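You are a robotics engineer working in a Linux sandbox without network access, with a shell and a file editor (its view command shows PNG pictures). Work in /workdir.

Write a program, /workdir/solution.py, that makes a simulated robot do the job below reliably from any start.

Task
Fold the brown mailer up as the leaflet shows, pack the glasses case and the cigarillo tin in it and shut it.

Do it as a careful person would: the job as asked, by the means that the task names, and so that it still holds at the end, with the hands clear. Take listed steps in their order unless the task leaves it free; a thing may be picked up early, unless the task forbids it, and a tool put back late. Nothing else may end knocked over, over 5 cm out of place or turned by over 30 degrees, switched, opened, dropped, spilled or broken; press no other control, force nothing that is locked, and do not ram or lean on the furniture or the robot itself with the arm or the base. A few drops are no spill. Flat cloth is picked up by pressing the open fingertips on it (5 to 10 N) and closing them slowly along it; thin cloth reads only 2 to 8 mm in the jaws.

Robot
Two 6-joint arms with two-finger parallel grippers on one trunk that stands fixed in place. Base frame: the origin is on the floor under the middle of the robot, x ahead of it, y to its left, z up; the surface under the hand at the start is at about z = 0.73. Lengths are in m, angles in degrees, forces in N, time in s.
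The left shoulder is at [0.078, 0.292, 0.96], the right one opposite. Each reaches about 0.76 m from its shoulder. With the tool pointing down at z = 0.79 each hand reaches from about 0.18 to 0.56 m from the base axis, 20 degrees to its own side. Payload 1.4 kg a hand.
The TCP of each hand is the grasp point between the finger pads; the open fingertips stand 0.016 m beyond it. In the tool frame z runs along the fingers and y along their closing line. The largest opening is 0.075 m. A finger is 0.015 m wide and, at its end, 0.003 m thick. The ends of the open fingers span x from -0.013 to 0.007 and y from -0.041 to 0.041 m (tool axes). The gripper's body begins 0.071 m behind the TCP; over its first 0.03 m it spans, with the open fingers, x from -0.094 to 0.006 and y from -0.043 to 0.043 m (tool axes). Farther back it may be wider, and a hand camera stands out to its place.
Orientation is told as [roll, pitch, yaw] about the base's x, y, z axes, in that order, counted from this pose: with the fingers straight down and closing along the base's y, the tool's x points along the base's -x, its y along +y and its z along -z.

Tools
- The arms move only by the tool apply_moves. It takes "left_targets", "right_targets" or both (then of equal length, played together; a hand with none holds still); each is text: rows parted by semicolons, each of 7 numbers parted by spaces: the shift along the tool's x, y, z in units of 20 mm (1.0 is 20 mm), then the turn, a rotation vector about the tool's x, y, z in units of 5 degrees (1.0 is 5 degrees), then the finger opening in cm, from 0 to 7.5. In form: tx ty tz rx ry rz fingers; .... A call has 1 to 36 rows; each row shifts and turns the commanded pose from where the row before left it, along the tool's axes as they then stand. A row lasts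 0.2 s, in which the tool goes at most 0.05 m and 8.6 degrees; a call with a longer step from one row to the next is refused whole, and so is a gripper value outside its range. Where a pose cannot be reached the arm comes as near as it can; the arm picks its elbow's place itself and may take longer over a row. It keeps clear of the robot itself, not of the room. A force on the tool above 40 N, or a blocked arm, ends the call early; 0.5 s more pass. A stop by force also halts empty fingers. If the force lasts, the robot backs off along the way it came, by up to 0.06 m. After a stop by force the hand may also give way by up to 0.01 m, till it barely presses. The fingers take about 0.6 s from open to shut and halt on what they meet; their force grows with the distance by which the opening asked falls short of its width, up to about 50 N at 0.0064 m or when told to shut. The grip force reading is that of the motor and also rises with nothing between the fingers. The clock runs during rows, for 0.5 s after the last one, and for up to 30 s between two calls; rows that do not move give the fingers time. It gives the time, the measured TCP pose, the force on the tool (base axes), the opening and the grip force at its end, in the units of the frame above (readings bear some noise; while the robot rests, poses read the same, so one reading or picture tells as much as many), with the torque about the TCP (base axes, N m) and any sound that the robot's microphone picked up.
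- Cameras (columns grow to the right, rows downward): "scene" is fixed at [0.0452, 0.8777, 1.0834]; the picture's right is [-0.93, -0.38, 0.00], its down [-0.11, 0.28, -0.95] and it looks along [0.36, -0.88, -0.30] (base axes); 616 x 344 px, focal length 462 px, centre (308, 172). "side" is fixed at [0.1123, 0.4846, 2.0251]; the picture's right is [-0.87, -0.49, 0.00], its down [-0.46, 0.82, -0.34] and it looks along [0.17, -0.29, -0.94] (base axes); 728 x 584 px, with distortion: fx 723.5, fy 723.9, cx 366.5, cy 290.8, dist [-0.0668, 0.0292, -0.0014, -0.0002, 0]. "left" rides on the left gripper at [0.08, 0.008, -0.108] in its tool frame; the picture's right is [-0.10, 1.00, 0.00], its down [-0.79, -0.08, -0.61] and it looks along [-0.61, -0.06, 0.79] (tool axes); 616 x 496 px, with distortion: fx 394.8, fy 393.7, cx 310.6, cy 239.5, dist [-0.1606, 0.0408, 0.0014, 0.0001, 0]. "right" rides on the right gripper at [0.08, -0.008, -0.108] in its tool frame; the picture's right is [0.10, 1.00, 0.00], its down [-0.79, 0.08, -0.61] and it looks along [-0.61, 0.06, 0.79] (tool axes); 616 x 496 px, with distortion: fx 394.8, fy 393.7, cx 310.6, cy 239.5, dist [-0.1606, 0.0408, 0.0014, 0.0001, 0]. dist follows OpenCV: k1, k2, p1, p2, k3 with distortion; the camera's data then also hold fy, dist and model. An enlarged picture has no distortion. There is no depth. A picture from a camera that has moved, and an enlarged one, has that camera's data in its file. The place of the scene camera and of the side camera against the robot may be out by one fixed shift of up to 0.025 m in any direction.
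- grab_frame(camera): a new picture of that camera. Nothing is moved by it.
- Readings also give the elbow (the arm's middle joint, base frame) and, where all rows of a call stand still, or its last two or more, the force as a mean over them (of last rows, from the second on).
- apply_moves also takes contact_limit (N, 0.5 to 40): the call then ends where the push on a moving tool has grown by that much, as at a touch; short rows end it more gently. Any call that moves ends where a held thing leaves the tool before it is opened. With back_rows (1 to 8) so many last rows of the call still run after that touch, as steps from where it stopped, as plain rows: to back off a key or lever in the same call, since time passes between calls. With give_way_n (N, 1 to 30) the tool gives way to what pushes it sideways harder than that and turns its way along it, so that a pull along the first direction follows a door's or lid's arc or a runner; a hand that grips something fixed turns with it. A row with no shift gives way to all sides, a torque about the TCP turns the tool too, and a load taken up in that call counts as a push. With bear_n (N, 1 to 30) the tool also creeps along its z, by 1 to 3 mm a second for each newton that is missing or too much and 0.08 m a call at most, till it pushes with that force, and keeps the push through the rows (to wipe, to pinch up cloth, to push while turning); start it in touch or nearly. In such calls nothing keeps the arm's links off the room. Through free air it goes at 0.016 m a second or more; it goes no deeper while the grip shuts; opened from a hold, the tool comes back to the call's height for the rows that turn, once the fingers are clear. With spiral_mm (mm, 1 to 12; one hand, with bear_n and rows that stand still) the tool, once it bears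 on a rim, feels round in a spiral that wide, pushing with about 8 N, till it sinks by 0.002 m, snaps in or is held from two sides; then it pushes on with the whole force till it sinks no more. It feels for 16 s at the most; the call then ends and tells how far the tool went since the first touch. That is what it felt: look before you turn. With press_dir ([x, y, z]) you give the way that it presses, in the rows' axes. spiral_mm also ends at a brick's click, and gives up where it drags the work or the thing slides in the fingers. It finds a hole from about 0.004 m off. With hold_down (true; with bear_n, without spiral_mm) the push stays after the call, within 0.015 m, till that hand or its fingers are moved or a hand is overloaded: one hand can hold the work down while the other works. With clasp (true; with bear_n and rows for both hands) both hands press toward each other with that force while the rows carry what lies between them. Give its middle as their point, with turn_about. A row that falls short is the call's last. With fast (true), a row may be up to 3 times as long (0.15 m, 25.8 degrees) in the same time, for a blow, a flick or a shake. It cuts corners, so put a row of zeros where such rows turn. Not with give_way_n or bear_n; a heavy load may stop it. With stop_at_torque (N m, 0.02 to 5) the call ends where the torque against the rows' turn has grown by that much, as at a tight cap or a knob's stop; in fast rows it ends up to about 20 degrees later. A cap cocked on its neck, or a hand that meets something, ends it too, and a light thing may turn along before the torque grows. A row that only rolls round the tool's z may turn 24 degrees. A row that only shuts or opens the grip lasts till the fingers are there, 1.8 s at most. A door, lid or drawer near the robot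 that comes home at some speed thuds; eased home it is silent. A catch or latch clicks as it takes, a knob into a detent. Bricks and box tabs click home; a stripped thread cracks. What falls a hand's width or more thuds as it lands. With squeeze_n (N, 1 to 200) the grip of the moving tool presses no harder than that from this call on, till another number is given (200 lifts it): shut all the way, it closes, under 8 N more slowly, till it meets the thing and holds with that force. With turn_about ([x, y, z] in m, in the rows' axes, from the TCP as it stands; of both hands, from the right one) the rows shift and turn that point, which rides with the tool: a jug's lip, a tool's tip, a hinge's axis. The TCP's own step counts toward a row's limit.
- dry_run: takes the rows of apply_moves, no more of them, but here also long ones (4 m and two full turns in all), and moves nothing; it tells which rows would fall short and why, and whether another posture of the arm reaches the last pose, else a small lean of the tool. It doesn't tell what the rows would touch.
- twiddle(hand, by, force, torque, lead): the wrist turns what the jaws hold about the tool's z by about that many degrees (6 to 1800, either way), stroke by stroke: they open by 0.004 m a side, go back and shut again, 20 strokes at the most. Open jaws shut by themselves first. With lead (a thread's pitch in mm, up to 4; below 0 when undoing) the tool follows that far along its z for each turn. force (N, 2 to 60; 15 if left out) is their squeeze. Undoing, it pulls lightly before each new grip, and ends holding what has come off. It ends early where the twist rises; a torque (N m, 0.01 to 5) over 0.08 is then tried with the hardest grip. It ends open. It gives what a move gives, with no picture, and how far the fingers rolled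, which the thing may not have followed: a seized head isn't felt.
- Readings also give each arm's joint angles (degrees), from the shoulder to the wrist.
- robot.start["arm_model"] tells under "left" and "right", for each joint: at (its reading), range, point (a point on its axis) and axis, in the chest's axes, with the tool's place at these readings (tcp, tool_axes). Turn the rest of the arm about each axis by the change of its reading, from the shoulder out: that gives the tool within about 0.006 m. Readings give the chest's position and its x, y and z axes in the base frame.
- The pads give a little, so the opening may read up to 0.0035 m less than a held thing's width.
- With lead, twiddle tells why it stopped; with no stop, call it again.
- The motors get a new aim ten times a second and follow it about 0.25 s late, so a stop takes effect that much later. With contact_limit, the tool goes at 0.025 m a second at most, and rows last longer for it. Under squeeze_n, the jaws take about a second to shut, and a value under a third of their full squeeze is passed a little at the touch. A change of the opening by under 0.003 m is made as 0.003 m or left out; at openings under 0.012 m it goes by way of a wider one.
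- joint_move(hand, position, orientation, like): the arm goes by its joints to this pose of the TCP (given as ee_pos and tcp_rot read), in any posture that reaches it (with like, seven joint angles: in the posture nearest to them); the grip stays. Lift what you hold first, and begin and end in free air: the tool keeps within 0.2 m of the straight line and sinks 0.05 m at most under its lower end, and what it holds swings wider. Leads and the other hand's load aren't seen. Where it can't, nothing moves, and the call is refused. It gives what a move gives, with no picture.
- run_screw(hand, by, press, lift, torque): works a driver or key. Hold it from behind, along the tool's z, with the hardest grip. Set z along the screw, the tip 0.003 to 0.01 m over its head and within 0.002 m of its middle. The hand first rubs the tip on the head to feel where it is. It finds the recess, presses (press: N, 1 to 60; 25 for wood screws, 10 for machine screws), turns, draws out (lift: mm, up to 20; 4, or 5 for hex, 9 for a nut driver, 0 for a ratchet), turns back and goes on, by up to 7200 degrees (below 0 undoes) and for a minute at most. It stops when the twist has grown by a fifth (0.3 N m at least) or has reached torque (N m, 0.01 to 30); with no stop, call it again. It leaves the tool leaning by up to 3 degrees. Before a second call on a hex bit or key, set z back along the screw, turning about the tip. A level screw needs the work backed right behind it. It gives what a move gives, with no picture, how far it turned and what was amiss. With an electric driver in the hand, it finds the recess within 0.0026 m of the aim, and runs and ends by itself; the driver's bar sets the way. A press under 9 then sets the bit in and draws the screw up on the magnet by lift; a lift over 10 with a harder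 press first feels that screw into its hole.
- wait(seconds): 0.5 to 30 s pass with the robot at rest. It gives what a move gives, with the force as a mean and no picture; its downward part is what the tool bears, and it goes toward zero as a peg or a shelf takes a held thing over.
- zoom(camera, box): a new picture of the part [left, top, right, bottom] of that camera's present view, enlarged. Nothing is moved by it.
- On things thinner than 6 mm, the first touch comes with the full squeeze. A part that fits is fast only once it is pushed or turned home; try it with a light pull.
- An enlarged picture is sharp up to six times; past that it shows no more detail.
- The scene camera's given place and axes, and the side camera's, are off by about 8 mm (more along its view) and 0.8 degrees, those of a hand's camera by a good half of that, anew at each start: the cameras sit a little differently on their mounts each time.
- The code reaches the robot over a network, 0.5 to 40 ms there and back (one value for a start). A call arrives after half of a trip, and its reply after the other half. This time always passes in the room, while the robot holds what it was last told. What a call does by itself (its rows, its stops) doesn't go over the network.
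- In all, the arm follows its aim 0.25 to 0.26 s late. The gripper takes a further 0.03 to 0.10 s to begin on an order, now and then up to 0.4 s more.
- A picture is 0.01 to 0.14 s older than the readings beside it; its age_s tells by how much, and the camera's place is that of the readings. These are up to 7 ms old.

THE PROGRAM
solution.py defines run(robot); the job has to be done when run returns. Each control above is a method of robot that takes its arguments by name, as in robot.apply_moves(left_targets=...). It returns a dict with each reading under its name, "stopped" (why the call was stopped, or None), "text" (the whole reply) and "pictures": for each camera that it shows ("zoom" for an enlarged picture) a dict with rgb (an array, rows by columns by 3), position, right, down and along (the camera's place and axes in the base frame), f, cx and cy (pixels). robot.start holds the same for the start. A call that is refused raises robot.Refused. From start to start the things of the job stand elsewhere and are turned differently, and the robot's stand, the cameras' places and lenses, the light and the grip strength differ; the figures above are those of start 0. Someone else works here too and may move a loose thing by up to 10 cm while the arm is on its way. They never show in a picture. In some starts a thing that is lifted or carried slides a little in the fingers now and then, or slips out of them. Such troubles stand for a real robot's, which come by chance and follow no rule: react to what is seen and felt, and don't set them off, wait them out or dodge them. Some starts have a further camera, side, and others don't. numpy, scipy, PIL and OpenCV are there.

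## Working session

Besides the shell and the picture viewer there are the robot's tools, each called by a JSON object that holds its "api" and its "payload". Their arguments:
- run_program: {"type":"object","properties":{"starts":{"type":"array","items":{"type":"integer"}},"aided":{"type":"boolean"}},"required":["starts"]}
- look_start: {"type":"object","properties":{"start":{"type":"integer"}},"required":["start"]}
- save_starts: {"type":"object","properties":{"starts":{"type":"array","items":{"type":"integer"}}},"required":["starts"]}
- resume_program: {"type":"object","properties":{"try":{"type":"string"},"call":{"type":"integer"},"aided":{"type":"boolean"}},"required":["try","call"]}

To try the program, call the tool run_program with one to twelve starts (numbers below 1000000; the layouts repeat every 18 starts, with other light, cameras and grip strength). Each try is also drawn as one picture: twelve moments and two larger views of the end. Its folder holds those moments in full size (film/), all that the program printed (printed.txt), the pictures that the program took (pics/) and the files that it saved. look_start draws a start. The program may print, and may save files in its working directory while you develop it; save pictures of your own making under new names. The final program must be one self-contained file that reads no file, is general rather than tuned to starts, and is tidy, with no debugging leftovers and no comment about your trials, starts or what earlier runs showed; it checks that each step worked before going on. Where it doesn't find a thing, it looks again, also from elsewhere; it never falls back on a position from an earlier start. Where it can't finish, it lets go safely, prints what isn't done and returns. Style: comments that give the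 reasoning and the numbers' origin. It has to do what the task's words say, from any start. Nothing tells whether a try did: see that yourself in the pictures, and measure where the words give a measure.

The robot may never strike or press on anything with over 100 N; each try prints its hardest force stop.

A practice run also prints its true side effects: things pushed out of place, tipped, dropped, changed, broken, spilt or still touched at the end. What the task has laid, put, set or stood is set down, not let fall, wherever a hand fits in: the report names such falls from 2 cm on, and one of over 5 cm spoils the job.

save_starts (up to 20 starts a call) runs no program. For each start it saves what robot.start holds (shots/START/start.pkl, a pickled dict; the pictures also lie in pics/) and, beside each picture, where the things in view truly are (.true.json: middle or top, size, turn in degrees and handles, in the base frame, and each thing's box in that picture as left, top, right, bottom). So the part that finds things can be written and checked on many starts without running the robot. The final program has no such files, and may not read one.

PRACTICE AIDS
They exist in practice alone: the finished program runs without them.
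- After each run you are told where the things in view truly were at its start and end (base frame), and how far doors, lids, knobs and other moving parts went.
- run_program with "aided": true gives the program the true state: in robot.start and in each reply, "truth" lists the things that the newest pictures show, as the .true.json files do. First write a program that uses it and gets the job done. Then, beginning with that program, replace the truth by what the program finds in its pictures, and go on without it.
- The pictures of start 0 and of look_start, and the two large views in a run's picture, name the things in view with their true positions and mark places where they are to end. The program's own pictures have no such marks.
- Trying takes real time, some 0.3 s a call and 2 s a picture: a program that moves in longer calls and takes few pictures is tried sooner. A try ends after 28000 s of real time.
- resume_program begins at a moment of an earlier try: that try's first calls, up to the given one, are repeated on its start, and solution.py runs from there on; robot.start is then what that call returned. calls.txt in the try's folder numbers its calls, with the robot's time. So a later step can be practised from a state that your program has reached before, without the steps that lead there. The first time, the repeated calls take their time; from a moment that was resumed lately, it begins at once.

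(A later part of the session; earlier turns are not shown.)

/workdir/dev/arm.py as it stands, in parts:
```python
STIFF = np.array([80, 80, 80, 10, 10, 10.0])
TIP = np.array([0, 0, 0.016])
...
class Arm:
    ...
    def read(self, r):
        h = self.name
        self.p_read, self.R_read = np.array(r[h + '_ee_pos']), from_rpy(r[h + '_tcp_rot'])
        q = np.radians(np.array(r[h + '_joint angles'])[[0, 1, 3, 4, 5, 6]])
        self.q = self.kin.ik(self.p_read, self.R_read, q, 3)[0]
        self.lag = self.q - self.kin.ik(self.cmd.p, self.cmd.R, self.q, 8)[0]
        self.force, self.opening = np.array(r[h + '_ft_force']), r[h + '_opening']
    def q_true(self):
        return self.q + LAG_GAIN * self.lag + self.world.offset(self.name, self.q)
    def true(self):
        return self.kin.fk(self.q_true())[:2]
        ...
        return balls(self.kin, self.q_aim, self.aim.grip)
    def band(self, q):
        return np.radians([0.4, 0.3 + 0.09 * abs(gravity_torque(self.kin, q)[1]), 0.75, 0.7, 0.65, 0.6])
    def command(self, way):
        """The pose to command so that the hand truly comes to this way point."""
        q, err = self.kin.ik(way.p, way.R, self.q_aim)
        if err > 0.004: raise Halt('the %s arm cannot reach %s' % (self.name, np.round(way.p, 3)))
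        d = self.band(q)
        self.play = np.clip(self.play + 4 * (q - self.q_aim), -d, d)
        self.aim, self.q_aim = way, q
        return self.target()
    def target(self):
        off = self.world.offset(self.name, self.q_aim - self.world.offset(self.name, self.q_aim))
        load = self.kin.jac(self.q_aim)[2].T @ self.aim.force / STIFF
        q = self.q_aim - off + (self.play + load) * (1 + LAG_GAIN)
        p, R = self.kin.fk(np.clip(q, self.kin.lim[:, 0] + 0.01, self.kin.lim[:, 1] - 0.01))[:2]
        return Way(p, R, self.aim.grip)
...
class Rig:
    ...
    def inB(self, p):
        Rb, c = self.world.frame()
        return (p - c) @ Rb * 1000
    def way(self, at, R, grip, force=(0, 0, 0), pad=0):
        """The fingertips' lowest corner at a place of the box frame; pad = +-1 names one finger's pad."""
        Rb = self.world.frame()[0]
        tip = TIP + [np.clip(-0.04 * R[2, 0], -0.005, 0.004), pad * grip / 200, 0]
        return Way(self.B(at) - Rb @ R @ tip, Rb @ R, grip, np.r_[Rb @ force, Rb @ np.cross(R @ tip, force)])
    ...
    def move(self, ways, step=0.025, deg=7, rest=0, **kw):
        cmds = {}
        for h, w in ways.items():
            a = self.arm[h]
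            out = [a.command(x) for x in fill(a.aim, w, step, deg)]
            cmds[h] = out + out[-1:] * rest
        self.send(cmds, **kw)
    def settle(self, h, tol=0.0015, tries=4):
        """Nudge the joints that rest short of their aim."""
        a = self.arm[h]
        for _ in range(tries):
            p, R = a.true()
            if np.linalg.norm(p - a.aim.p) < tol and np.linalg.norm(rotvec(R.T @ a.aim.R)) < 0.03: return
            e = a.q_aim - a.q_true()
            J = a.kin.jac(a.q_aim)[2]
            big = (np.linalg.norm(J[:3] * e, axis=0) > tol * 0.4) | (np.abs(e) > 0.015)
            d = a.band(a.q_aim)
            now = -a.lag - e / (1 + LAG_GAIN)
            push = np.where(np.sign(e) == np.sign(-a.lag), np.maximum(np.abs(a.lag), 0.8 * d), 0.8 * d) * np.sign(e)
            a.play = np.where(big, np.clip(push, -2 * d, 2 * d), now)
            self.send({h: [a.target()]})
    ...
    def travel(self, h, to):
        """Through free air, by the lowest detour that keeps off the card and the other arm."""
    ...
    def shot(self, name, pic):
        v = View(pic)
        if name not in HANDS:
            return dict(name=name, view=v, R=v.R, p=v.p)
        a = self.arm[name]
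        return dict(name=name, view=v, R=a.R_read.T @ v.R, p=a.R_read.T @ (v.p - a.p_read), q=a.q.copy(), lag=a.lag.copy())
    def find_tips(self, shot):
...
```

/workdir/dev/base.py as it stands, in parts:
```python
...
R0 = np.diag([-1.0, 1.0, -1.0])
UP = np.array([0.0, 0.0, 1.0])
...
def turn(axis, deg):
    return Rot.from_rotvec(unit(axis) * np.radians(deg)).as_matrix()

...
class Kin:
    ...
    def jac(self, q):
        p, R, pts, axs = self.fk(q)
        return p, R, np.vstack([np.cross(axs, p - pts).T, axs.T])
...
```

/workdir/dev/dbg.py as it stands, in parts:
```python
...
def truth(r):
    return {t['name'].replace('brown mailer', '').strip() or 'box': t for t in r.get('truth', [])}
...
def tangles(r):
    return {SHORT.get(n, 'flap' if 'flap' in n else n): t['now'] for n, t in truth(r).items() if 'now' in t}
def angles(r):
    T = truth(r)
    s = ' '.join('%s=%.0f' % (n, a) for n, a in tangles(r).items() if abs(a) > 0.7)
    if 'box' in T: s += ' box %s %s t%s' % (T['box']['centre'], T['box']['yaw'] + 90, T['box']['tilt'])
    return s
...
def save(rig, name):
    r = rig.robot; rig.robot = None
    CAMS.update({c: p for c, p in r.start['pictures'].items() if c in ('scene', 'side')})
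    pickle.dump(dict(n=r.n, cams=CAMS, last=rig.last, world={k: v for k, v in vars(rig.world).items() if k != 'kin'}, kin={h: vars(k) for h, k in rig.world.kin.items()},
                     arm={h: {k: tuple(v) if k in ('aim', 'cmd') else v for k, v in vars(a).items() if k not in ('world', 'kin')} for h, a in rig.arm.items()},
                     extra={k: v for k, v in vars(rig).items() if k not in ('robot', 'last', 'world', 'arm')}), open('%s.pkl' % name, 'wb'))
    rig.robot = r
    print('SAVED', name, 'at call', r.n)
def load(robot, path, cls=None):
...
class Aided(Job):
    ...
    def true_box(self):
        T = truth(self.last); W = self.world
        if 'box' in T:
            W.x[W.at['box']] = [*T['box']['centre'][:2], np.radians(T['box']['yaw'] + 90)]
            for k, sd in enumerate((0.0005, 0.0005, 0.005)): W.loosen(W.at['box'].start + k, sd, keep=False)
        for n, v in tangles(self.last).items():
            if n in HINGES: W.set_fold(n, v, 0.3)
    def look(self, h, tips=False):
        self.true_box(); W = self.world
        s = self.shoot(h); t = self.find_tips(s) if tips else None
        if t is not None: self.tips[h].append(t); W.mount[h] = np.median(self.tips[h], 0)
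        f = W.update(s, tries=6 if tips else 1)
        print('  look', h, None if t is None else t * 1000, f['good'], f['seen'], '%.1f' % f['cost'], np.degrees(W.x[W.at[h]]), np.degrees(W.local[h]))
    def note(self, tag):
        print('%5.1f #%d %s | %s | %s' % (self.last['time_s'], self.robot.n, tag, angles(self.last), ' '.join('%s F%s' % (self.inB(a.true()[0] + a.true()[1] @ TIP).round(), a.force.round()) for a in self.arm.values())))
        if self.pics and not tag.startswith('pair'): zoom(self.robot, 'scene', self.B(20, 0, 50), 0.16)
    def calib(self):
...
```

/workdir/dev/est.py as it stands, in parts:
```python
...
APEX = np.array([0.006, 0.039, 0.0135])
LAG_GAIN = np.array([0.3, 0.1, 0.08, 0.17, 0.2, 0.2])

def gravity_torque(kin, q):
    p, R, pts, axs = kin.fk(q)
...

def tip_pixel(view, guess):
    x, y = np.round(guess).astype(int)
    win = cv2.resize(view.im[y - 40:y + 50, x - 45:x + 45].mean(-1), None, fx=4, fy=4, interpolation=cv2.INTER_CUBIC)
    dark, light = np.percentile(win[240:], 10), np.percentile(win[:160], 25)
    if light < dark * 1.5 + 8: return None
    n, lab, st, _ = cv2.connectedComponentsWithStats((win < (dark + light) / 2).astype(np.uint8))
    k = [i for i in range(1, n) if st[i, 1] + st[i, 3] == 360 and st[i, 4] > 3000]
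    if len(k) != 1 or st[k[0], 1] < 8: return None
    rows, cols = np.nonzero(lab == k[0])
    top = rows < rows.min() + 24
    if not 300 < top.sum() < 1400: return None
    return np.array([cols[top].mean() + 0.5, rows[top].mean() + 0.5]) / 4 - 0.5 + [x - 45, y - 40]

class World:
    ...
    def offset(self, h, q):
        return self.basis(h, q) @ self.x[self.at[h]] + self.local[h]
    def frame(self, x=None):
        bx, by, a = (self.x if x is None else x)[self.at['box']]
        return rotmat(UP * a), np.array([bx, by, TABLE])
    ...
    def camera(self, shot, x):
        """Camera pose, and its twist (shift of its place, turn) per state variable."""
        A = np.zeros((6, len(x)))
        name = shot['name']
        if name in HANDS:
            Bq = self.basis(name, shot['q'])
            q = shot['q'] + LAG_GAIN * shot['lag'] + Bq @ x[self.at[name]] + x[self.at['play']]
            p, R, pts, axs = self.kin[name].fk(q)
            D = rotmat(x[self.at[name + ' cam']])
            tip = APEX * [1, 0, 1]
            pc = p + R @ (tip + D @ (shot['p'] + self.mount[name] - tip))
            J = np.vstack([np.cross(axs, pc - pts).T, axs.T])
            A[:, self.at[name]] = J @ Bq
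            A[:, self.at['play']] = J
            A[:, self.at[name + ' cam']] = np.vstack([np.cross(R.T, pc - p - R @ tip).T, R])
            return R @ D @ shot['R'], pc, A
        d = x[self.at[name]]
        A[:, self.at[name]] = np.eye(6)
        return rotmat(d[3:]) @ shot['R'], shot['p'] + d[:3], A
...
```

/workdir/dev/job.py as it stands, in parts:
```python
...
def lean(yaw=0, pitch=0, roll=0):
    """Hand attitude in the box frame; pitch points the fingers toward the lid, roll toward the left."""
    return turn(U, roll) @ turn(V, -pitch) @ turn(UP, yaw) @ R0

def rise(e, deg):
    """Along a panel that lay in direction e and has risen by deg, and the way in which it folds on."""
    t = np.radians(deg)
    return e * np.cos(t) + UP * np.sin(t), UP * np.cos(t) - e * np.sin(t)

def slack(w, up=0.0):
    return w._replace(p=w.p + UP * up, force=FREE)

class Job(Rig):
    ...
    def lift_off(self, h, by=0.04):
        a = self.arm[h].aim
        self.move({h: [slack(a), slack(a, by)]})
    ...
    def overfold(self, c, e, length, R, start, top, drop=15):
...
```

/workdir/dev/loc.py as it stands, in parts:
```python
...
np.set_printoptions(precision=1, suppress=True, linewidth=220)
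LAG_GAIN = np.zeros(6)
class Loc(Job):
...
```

View /workdir/pics/a.png

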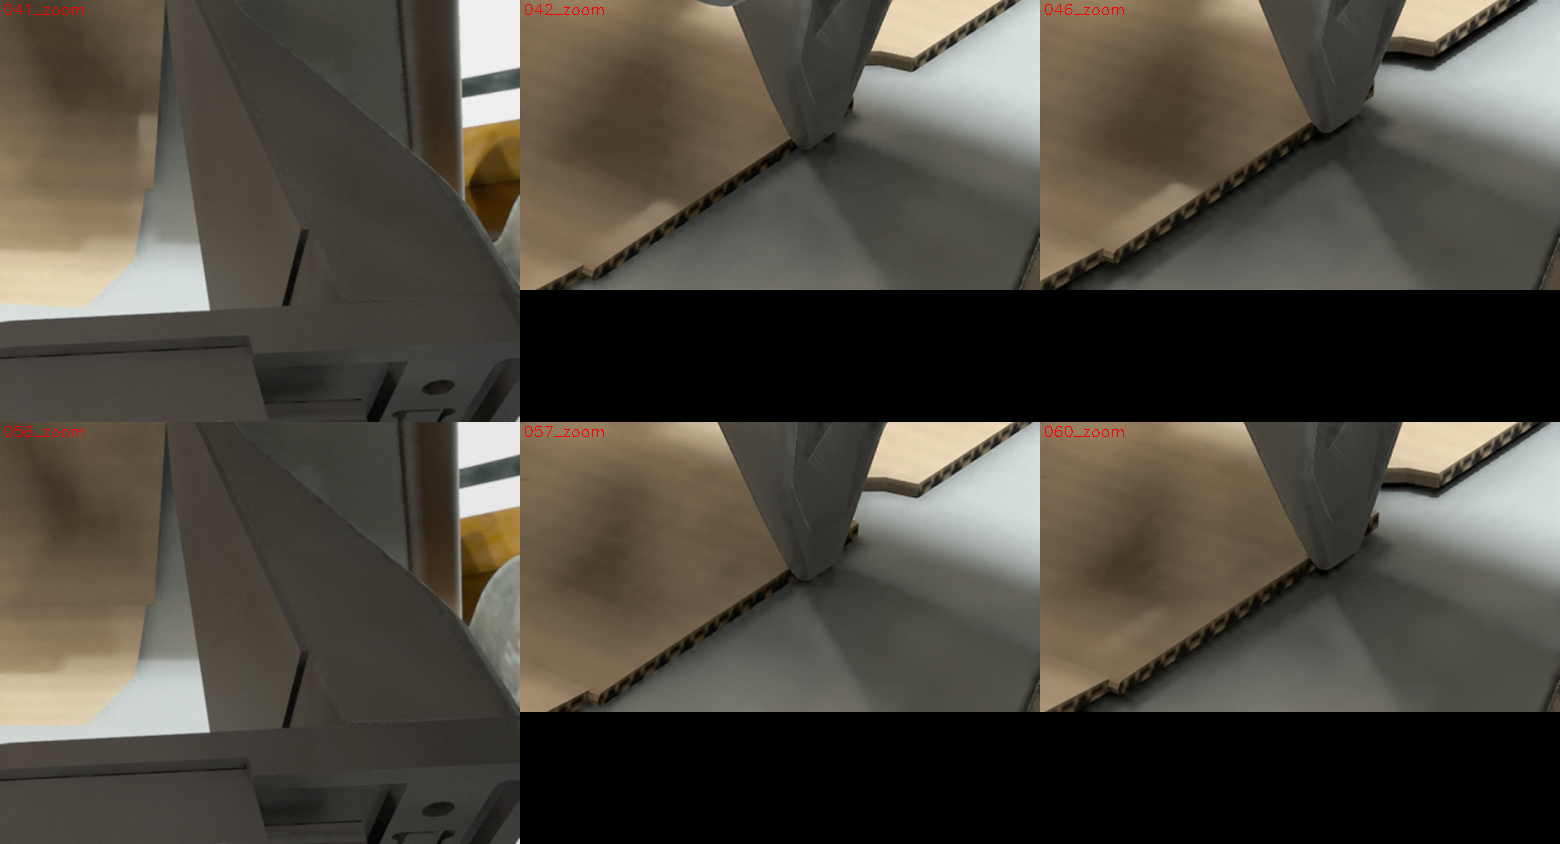

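```bash
cd /workdir/dev && cat > e20.py <<'E'
def run(robot):
    j = load(robot, '/workdir/runs/018_start2/calib.pkl'); h = 'left'; a = j.arm[h]; g = 'right'
    c, e = np.array([-59, 32, 0]), -U
    def show(tag, R):
        p, Rt = a.true(); T = truth(j.last)
        print(tag, 'front', tangles(j.last).get('front'), T['box']['centre'], T['box']['tilt'], 'pad', j.inB(p + Rt @ (TIP + [0, np.sign(R[:, 1] @ e) * a.opening / 2, 0])), 'lag', np.degrees(a.lag), 'F', a.force @ j.world.frame()[0], j.arm[g].force @ j.world.frame()[0])
    R = turn(UP, 90) @ R0; pad = np.sign(R[:, 1] @ e)
    hold = lambda back: j.way((30, 8, 3), lean(90, 0, 40), 0, (-back, 0, -16))
    j.hold(g, hold(0)); j.note('press'); w0 = hold(0)
    j.travel(h, j.way(c + e * 71 + UP * 30, R, 7.5, pad=pad)); j.move({h: [j.way(c + e * 71 + UP * 14, R, 7.5, pad=pad)]}); j.look(h)
    save(j, 'near')
    for tilt, N in ((6, 10), (6, 14), (10, 10)):
        print('tilt', tilt, 'N', N)
        R = turn(np.cross(UP, e), tilt) @ turn(UP, 90) @ R0
        at = lambda r, z, f=(0, 0, 0): j.way(c + e * r + UP * z, R, 7.5, f, pad)
        j.true_box()
        j.move({h: [at(78, 15), at(73, 8)]}, step=0.01); j.settle(h)
        j.move({h: [at(73, 0.5), at(68, 0, -5 * e - UP)]}, step=0.004); show(' touch', R)
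        j.move({h: [at(68, 0, -N * e)], g: [w0._replace(force=hold(N / 2).force)]}, step=0.004); show(' push', R)
        for degs in ((4, 8), (12, 15), (18, 21), (24, 27)):
            ws = []
            for deg in degs:
                r, t = rise(e, deg); ws.append(j.way(c + r * 68, R, 7.5, -r * N + t * deg / 10, pad))
            j.move({h: ws}, step=0.006); show(' %d' % deg, R)
            if deg > 10 and tangles(j.last).get('front', 0) < 1: break
        j.move({h: [at(80, 32)], g: [w0]}, step=0.01)
E
./mk.sh base.py vis.py body.py est.py arm.py job.py dbg.py e20.py
```

```text
(no output)
```

{"api": "resume_program", "payload": {"try": "018_start2", "call": 15, "aided": true}}

```text
start 2: the program ran to its end; ended at 70 s after 39 calls; force stops 0; side effects: parcel is still touched; picture: runs/028_start2/film.png
truly, at the start (base frame, m): brown mailer middle [0.346, 0.14, 0.731], turned -106.0 degrees; glasses case middle [0.405, -0.208, 0.748], turned -117.0 degrees; brown mailer inside top [0.35, 0.138, 0.733], turned -106.0 degrees; cigarillo tin middle [0.483, -0.248, 0.747], turned -117.0 degrees; brown mailer left outer wall middle [0.383, 0.267, 0.731], turned to -0.0 degrees (shut 90.0, open 0.0); brown mailer front wall middle [0.257, 0.165, 0.731], turned to 0.0 degrees (shut 90.0, open 0.0); brown mailer left front ear middle [0.291, 0.281, 0.731], turned to -0.0 degrees (shut 90.0, open 0.0); brown mailer back wall middle [0.435, 0.114, 0.731], turned to -0.0 degrees (shut 90.0, open 0.0); brown mailer left wall top middle [0.393, 0.303, 0.731], turned to 0.0 degrees (shut 90.0, open 0.0); brown mailer left back ear middle [0.468, 0.231, 0.731], turned to 0.0 degrees (shut 90.0, open 0.0); brown mailer left inner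 wall middle [0.403, 0.338, 0.731], turned to 0.0 degrees (shut 90.0, open 0.0); brown mailer right outer wall middle [0.309, 0.012, 0.731], turned to -0.0 degrees (shut 90.0, open 0.0); brown mailer right front ear middle [0.224, 0.048, 0.731], turned to -0.0 degrees (shut 90.0, open 0.0); brown mailer right back ear middle [0.4, -0.002, 0.731], turned to 0.0 degrees (shut 90.0, open 0.0); brown mailer lid middle [0.523, 0.088, 0.731], turned to -0.0 degrees (shut 90.0, open 0.0); brown mailer left lid wing middle [0.554, 0.196, 0.731], turned to 0.0 degrees (shut 90.0, open 0.0)
truly, at the end (base frame, m): brown mailer middle [0.347, 0.14, 0.731], turned -106.0 degrees; glasses case middle [0.405, -0.208, 0.748], turned -117.0 degrees; brown mailer inside top [0.351, 0.138, 0.733], turned -106.0 degrees; cigarillo tin middle [0.483, -0.248, 0.747], turned -117.0 degrees; brown mailer front wall middle [0.259, 0.165, 0.738], turned to 11.7 degrees (shut 90.0, open 0.0); brown mailer back wall middle [0.436, 0.113, 0.732], turned to 0.0 degrees (shut 90.0, open 0.0); brown mailer left front ear middle [0.294, 0.281, 0.738], turned to -0.0 degrees (shut 90.0, open 0.0); brown mailer right outer wall middle [0.31, 0.012, 0.732], turned to 0.0 degrees (shut 90.0, open 0.0); brown mailer right back ear middle [0.401, -0.003, 0.732], turned to 0.0 degrees (shut 90.0, open 0.0); brown mailer left outer wall middle [0.384, 0.267, 0.732], turned to 0.0 degrees (shut 90.0, open 0.0); brown mailer left back ear middle [0.469, 0.23, 0.732], turned to 0.0 degrees (shut 90.0, open 0.0); brown mailer lid middle [0.524, 0.088, 0.732], turned to -0.0 degrees (shut 90.0, open 0.0); brown mailer right front ear middle [0.226, 0.049, 0.738], turned to -0.0 degrees (shut 90.0, open 0.0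); brown mailer right wall top middle [0.299, -0.024, 0.732], turned to 0.0 degrees (shut 90.0, open 0.0); brown mailer left wall top middle [0.394, 0.303, 0.732], turned to -0.0 degrees (shut 90.0, open 0.0); brown mailer right lid wing middle [0.493, -0.02, 0.732], turned to 0.0 degrees (shut 90.0, open 0.0)
truly, parts that move: brown mailer left outer wall turns from 90 (shut) to 0 (open) degrees: -0 at the start, -0 to -0 on the way, 0 at the end; brown mailer front wall turns from 90 (shut) to 0 (open) degrees: 0 at the start, 0 to 30.3 on the way, 11.7 at the end; brown mailer left front ear turns from 90 (shut) to 0 (open) degrees: -0 at the start, -0 to -0 on the way, -0 at the end; brown mailer back wall turns from 90 (shut) to 0 (open) degrees: -0 at the start, -0 to -0 on the way, 0 at the end; brown mailer left wall top turns from 90 (shut) to 0 (open) degrees: 0 at the start, 0 to 0 on the way, -0 at the end; brown mailer left back ear turns from 90 (shut) to 0 (open) degrees: 0 at the start, 0 to 0 on the way, 0 at the end; brown mailer left inner wall turns from 90 (shut) to 0 (open) degrees: 0 at the start, 0 to 0 on the way, 0 at the end; brown mailer right outer wall turns from 90 (shut) to 0 (open) degrees: -0 at the start, -0 to -0 on the way, 0 at the end
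131.1   30.3    1. ] lag [-0.2 -0.5  3.   7.3 -0.1 -2.1] F [-7.5  1.3  5. ] [-1.1 -3.3 22.5]
 push front -0.0 [0.346, 0.14, 0.731] 0 pad [-137.    31.6    0.7] lag [-0.4  0.7  4.7 15.6 -0.1 -3.6] F [-12.8   1.1   5.3] [ 4.7 -5.4 22.4]
 8 front 3.2 [0.346, 0.14, 0.731] 0 pad [-136.    31.1    4.7] lag [-0.3  3.1  5.2 13.5 -0.2 -3.6] F [-11.2   0.9  -2.8] [ 3.9 -5.5 24.4]
 15 front 9.4 [0.346, 0.14, 0.731] 0 pad [-134.8   31.    12.2] lag [-0.3  3.   5.1 13.5 -0.4 -3.6] F [-10.1   1.3  -3.4] [ 4.9 -5.5 23.2]
 21 front 14.7 [0.346, 0.14, 0.731] 0 pad [-134.    30.8   18.6] lag [-0.2  2.7  5.4 13.5 -0.5 -3.6] F [-11.    1.1  -4. ] [ 4.3 -5.8 23.8]
 27 front 19.7 [0.346, 0.14, 0.731] 0 pad [-132.2   30.5   24.1] lag [-0.1  2.8  5.3 13.6 -0.6 -3.4] F [-10.9   0.6  -3.7] [ 4.6 -5.9 23.8]
tilt 6 N 14
 touch front 4.6 [0.346, 0.14, 0.731] 0 pad [-130.3   30.5    0.7] lag [ 0.4  0.1  2.3  8.  -0.  -1.3] F [-7.7  0.9  5.7] [-0.1 -4.3 23.3]
 push front 4.6 [0.346, 0.14, 0.731] 0 pad [-141.3   30.7    1.4] lag [ 0.7  1.7  5.5 23.2  0.1 -3.9] F [-17.3   0.5   5.4] [ 7.8 -3.4 22.5]
 8 front 7.6 [0.346, 0.14, 0.731] 0 pad [-139.9   30.8    4.3] lag [ 0.6  4.3  5.9 20.7 -0.3 -3.9] F [-14.5  -0.3  -3.2] [ 7.1 -3.6 22.6]
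 15 front 13.7 [0.346, 0.14, 0.731] 0 pad [-138.1   30.6   11.5] lag [ 0.6  3.7  6.4 19.7 -0.6 -3.9] F [-15.8  -0.4  -1.6] [ 7.1 -4.2 23.4]
 21 front 18.5 [0.346, 0.14, 0.731] 0 pad [-136.3   30.8   17.3] lag [ 0.6  3.5  6.6 19.2 -0.8 -3.9] F [-15.1  -0.3  -2. ] [ 7.4 -3.4 23.4]
 27 front 24.0 [0.346, 0.14, 0.731] 0 pad [-133.6   30.7   23.5] lag [ 0.7  2.9  6.7 18.8 -0.9 -3.7] F [-14.7   0.1  -1.3] [ 8.2 -4.2 23.9]
tilt 10 N 10
 touch front 8.6 [0.347, 0.139, 0.731] 0 pad [-127.9   33.6    1.4] lag [ 0.1 -0.7  2.8  7.3 -0.9 -1.5] F [-8.4 -0.4  3.9] [-0.4 -2.3 21. ]
 push front 8.6 [0.347, 0.139, 0.731] 0 pad [-133.5   33.     0.8] lag [ 0.5  0.4  4.7 15.7 -0.7 -2.8] F [-10.7  -0.3   1.2] [ 4.6 -5.4 21.7]
 8 front 12.7 [0.347, 0.139, 0.731] 0 pad [-131.5   33.4    5.5] lag [ 0.3  2.7  5.1 13.  -1.  -2.9] F [-10.4   0.   -0.9] [ 6.1 -5.4 22.3]
 15 front 19.1 [0.347, 0.139, 0.731] 0 pad [-129.3   33.5   13.2] lag [ 0.2  2.5  5.2 12.7 -1.2 -2.9] F [-11.6  -1.2  -0.8] [ 5.9 -4.6 22.3]
 21 front 25.5 [0.347, 0.139, 0.731] 0 pad [-127.1   33.3   20.4] lag [ 0.2  2.6  4.6 13.5 -1.3 -2.8] F [-11.   -0.8  -1.1] [ 4.2 -4.5 21.7]
 27 front 30.3 [0.347, 0.139, 0.731] 0 pad [-124.    33.4   25.5] lag [ 0.2  2.7  4.8 13.  -1.5 -2.8] F [-11.   -1.5  -0.5] [ 4.4 -5.4 22.4]
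```

```bash
cd /workdir
cd dev && python3 - <<'E'
s=open('est.py').read()
s=s.replace("""LAG_GAIN = np.array([0.3, 0.1, 0.08, 0.17, 0.2, 0.2])
""","""LAG_GAIN = np.array([0.3, 0.1, 0.08, 0.17, 0.2, 0.2])
FLEX = 0.05
""")
s=s.replace("""def tip_pixel(""","""def dead_band(kin, q):
    return np.radians([0.4, 0.3 + 0.09 * abs(gravity_torque(kin, q)[1]), 0.75, 0.7, 0.65, 0.6])

def bend(kin, q, lag):
    d = 1.3 * dead_band(kin, q)
    return FLEX * lag + (LAG_GAIN - FLEX) * np.clip(lag, -d, d)

def tip_pixel(""")
s=s.replace("shot['q'] + LAG_GAIN * shot['lag']","shot['q'] + shot['bend']")
open('est.py','w').write(s)
s=open('arm.py').read()
s=s.replace("self.q + LAG_GAIN * self.lag + self.world","self.q + bend(self.kin, self.q, self.lag) + self.world")
s=s.replace("""    def band(self, q):
        return np.radians([0.4, 0.3 + 0.09 * abs(gravity_torque(self.kin, q)[1]), 0.75, 0.7, 0.65, 0.6])
""","")
s=s.replace("d = self.band(q)","d = dead_band(self.kin, q)").replace("d = a.band(a.q_aim)","d = dead_band(a.kin, a.q_aim)")
s=s.replace("""        off = self.world.offset(self.name, self.q_aim - self.world.offset(self.name, self.q_aim))
        load = self.kin.jac(self.q_aim)[2].T @ self.aim.force / STIFF
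        q = self.q_aim - off + (self.play + load) * (1 + LAG_GAIN)
""","""        q = self.order(self.q_aim, self.aim.force, self.play)
""")
s=s.replace("""    def target(self):""","""    def order(self, q, force, play=0):
        lead = play + self.kin.jac(q)[2].T @ force / STIFF
        return q - self.world.offset(self.name, q - self.world.offset(self.name, q)) + lead + bend(self.kin, q, lead)
    def target(self):""")
s=s.replace("lag=a.lag.copy())","bend=bend(a.kin, a.q, a.lag))")
open('arm.py','w').write(s)
s=open('loc.py').read()
s=s.replace("LAG_GAIN = np.zeros(6)","LAG_GAIN = np.zeros(6); FLEX = 0")
open('loc.py','w').write(s)
E
grep -n SAVED ../runs/028_start2/printed.txt
cat > e21.py <<'E'
def run(robot):
    j = load(robot, '/workdir/runs/028_start2/near.pkl'); h = 'left'; a = j.arm[h]; g = 'right'
    c, e = np.array([-59, 45, 0]), -U
    def show(tag):
        p, Rt = a.true(); T = truth(j.last)
        print(tag, angles(j.last), 'pad', j.inB(p + Rt @ (TIP + [0, np.sign(R[:, 1] @ e) * a.opening / 2, 0])), 'lag', np.degrees(a.lag), 'F', a.force @ j.world.frame()[0])
    hold = lambda back: j.way((30, 8, 3), lean(90, 0, 40), 0, (-back, 0, -16))
    w0 = j.arm[g].aim; N = 11
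    R = turn(np.cross(UP, e), 7) @ turn(UP, 90) @ R0; pad = np.sign(R[:, 1] @ e)
    c1 = np.array([-59, 32, 0])
    at = lambda r, z, f=(0, 0, 0): j.way(c1 + e * r + UP * z, R, 7.5, f, pad)
    j.move({h: [at(76, 15), at(73, 8)]}, step=0.01); j.settle(h)
    j.move({h: [at(73, 0.5), at(68, 0, -5 * e - UP)]}, step=0.004); show('touch')
    j.move({h: [at(68, 0, -N * e)], g: [w0._replace(force=hold(N / 2).force)]}, step=0.004); show('push')
    ws = []
    for deg in range(5, 51, 5):
        r, t = rise(e, deg); ws.append(j.way(c1 + r * 68, R, 7.5, -r * N * (1 - deg / 120) + t * min(4, deg / 4), pad))
    j.move({h: ws}, step=0.006); show('up')
    j.move({h: [at(54, 52), at(76, 48)], g: [w0]}, step=0.01); show('off')
    j.lift_off(g); j.hold(g, j.way((25, -60, 3), lean(0, 25, 35), 0, (0, 0, -14)))
    save(j, 'up')
    for top in (90, 115, 135, 150):
        j.true_box(); st = tangles(j.last)['front']
        ways = j.overfold(c, e, 68, R, st, top)
        j.move({h: ways[:1]}, step=0.015); j.move({h: ways[1:]}, step=0.008); show('over')
        if top == 150: j.move({h: ways[-1:]}, rest=15); show('held')
        j.move({h: [slack(w) for w in j.overfold(c, e, 68, R, top * 0.5 - 5, top)[::-4]]}, step=0.015); show('rest')
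    j.lift_off(h, 0.05); show('end'); save(j, 'wall')
E
./mk.sh base.py vis.py body.py est.py arm.py job.py dbg.py e21.py
```

```text
3:SAVED near at call 20
```

{"api": "resume_program", "payload": {"try": "028_start2", "call": 20, "aided": true}}

```text
start 2: the program ran to its end; ended at 93 s after 23 calls; force stops 0; side effects: parcel is still touched; picture: runs/029_start2/film.png
truly, at the start (base frame, m): brown mailer middle [0.346, 0.14, 0.731], turned -106.0 degrees; glasses case middle [0.405, -0.208, 0.748], turned -117.0 degrees; brown mailer inside top [0.35, 0.138, 0.733], turned -106.0 degrees; cigarillo tin middle [0.483, -0.248, 0.747], turned -117.0 degrees; brown mailer left outer wall middle [0.383, 0.267, 0.731], turned to -0.0 degrees (shut 90.0, open 0.0); brown mailer front wall middle [0.257, 0.165, 0.731], turned to 0.0 degrees (shut 90.0, open 0.0); brown mailer left front ear middle [0.291, 0.281, 0.731], turned to -0.0 degrees (shut 90.0, open 0.0); brown mailer back wall middle [0.435, 0.114, 0.731], turned to -0.0 degrees (shut 90.0, open 0.0); brown mailer left wall top middle [0.393, 0.303, 0.731], turned to 0.0 degrees (shut 90.0, open 0.0); brown mailer left back ear middle [0.468, 0.231, 0.731], turned to 0.0 degrees (shut 90.0, open 0.0); brown mailer left inner wall middle [0.403, 0.338, 0.731], turned to 0.0 degrees (shut 90.0, open 0.0); brown mailer right outer wall middle [0.309, 0.012, 0.731], turned to -0.0 degrees (shut 90.0, open 0.0); brown mailer right front ear middle [0.224, 0.048, 0.731], turned to -0.0 degrees (shut 90.0, open 0.0); brown mailer right back ear middle [0.4, -0.002, 0.731], turned to 0.0 degrees (shut 90.0, open 0.0); brown mailer lid middle [0.523, 0.088, 0.731], turned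 to -0.0 degrees (shut 90.0, open 0.0); brown mailer left lid wing middle [0.554, 0.196, 0.731], turned to 0.0 degrees (shut 90.0, open 0.0)
truly, at the end (base frame, m): brown mailer middle [0.373, 0.143, 0.731], turned -119.0 degrees; glasses case middle [0.405, -0.208, 0.748], turned -117.0 degrees; brown mailer inside top [0.376, 0.141, 0.733], turned -119.0 degrees; cigarillo tin middle [0.483, -0.248, 0.747], turned -117.0 degrees; brown mailer right outer wall middle [0.309, 0.027, 0.732], turned to 0.0 degrees (shut 90.0, open 0.0); brown mailer right back ear middle [0.395, -0.007, 0.732], turned to 0.8 degrees (shut 90.0, open 0.0); brown mailer right wall top middle [0.291, -0.006, 0.732], turned to 0.0 degrees (shut 90.0, open 0.0); brown mailer front wall middle [0.314, 0.176, 0.764], turned to 75.4 degrees (shut 90.0, open 0.0); brown mailer right front ear middle [0.256, 0.069, 0.763], turned to -0.0 degrees (shut 90.0, open 0.0); brown mailer back wall middle [0.455, 0.098, 0.731], turned to 0.0 degrees (shut 90.0, open 0.0); brown mailer left front ear middle [0.372, 0.282, 0.763], turned to -0.1 degrees (shut 90.0, open 0.0); brown mailer right inner wall middle [0.273, -0.038, 0.732], turned to 0.0 degrees (shut 90.0, open 0.0); brown mailer left outer wall middle [0.437, 0.259, 0.732], turned to 0.1 degrees (shut 90.0, open 0.0); brown mailer right lid wing middle [0.481, -0.044, 0.732], turned to 0.7 degrees (shut 90.0, open 0.0); brown mailer left wall top middle [0.455, 0.292, 0.732], turned to -0.1 degrees (shut 90.0, open 0.0); brown mailer lid middle [0.535, 0.054, 0.732], turned to 0.0 degrees (shut 90.0, open 0.0)
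truly, parts that move: brown mailer left outer wall turns from 90 (shut) to 0 (open) degrees: -0 at the start, -0 to 0.1 on the way, 0.1 at the end; brown mailer front wall turns from 90 (shut) to 0 (open) degrees: 0 at the start, 0 to 134 on the way, 75.4 at the end; brown mailer left front ear turns from 90 (shut) to 0 (open) degrees: -0 at the start, -0.1 to -0 on the way, -0.1 at the end; brown mailer back wall turns from 90 (shut) to 0 (open) degrees: -0 at the start, -0 to -0 on the way, 0 at the end; brown mailer left wall top turns from 90 (shut) to 0 (open) degrees: 0 at the start, -0.1 to 0 on the way, -0.1 at the end; brown mailer left back ear turns from 90 (shut) to 0 (open) degrees: 0 at the start, 0 to 0.1 on the way, 0.1 at the end; brown mailer left inner wall turns from 90 (shut) to 0 (open) degrees: 0 at the start, 0 to 0 on the way, 0 at the end; brown mailer right outer wall turns from 90 (shut) to 0 (open) degrees: -0 at the start, -0 to 0.5 on the way, 0 at the end
touch  box [0.347, 0.139, 0.731] -16.0 t0 pad [-126.2   31.9    0.9] lag [-0.4 -0.4  2.7  6.8 -0.  -1.7] F [-8.2  1.1  4.9]
push  box [0.347, 0.139, 0.731] -16.0 t0 pad [-126.9   32.5    0.9] lag [-0.3  0.7  4.9 15.8  0.1 -3.3] F [-12.5   0.4   0.9]
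up front=44 box [0.347, 0.139, 0.731] -16.0 t0 pad [-107.8   31.5   49.2] lag [-0.2  1.6  3.2 10.  -0.4 -2.2] F [-7.   0.2  0. ]
off front=17 box [0.347, 0.139, 0.731] -16.0 t0 pad [-136.5   28.5   48.8] lag [ 0.4  0.3 -0.7  1.   0.4  0.2] F [1.6 0.1 0. ]
SAVED up at call 29
over front=18 box [0.357, 0.143, 0.731] -21.0 t0 pad [-52.1  46.8  56.3] lag [-0.5 -1.1  1.2 -0.7  0.2 -0.8] F [-1.5 -0.5  0.7]
rest front=18 box [0.357, 0.143, 0.731] -21.0 t0 pad [-125.5   45.8   28.3] lag [ 0.2  0.6 -0.4  1.2  0.6  0.4] F [ 1.1 -0.2 -0.3]
over front=53 bearR=1 box [0.368, 0.144, 0.731] -26.0 t0 pad [-87.1  50.7  49.6] lag [-0.9 -1.   2.6  8.1  2.  -2.6] F [-9.4  3.5  2.9]
rest front=26 bearR=1 box [0.368, 0.144, 0.731] -26.0 t0 pad [-112.4   43.9   38.5] lag [ 0.7  0.9 -0.7  1.1  0.9  0.9] F [ 3.   0.3 -0.8]
over front=90 bearR=1 box [0.373, 0.143, 0.731] -29.0 t0 pad [-54.6  43.8  39.1] lag [-0.5 -1.1  2.2  6.4  0.8 -1.9] F [-6.2 -0.7  2.4]
rest front=44 bearR=1 box [0.373, 0.143, 0.731] -29.0 t0 pad [-102.5   42.3   43.8] lag [ 0.8  1.1 -0.5  0.8  0.9  1.2] F [ 0.8 -0.3 -0.5]
over front=131 bearR=1 box [0.373, 0.143, 0.731] -29.0 t0 pad [-33.2  42.2  32.8] lag [-0.3 -1.7  1.4  5.   0.1 -0.9] F [-4.6 -0.3  4.3]
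held front=134 bearR=1 box [0.373, 0.143, 0.731] -29.0 t0 pad [-31.6  42.1  31.6] lag [-0.3 -1.5  1.4  4.5  0.  -0.9] F [-4.4  0.4  2.7]
rest front=75 bearR=1 box [0.373, 0.143, 0.731] -29.0 t0 pad [-95.4  41.8  47.3] lag [ 0.7  1.1 -0.3  0.7  0.7  1. ] F [ 1.8 -0.  -1.4]
end bearR=1 front=75 box [0.373, 0.143, 0.731] -29.0 t0 pad [-89.5  44.6 101.4] lag [ 0.5  0.3  1.  -1.2  0.6  0.8] F [ 0.7  0.4 -1.2]
SAVED wall at call 43
```

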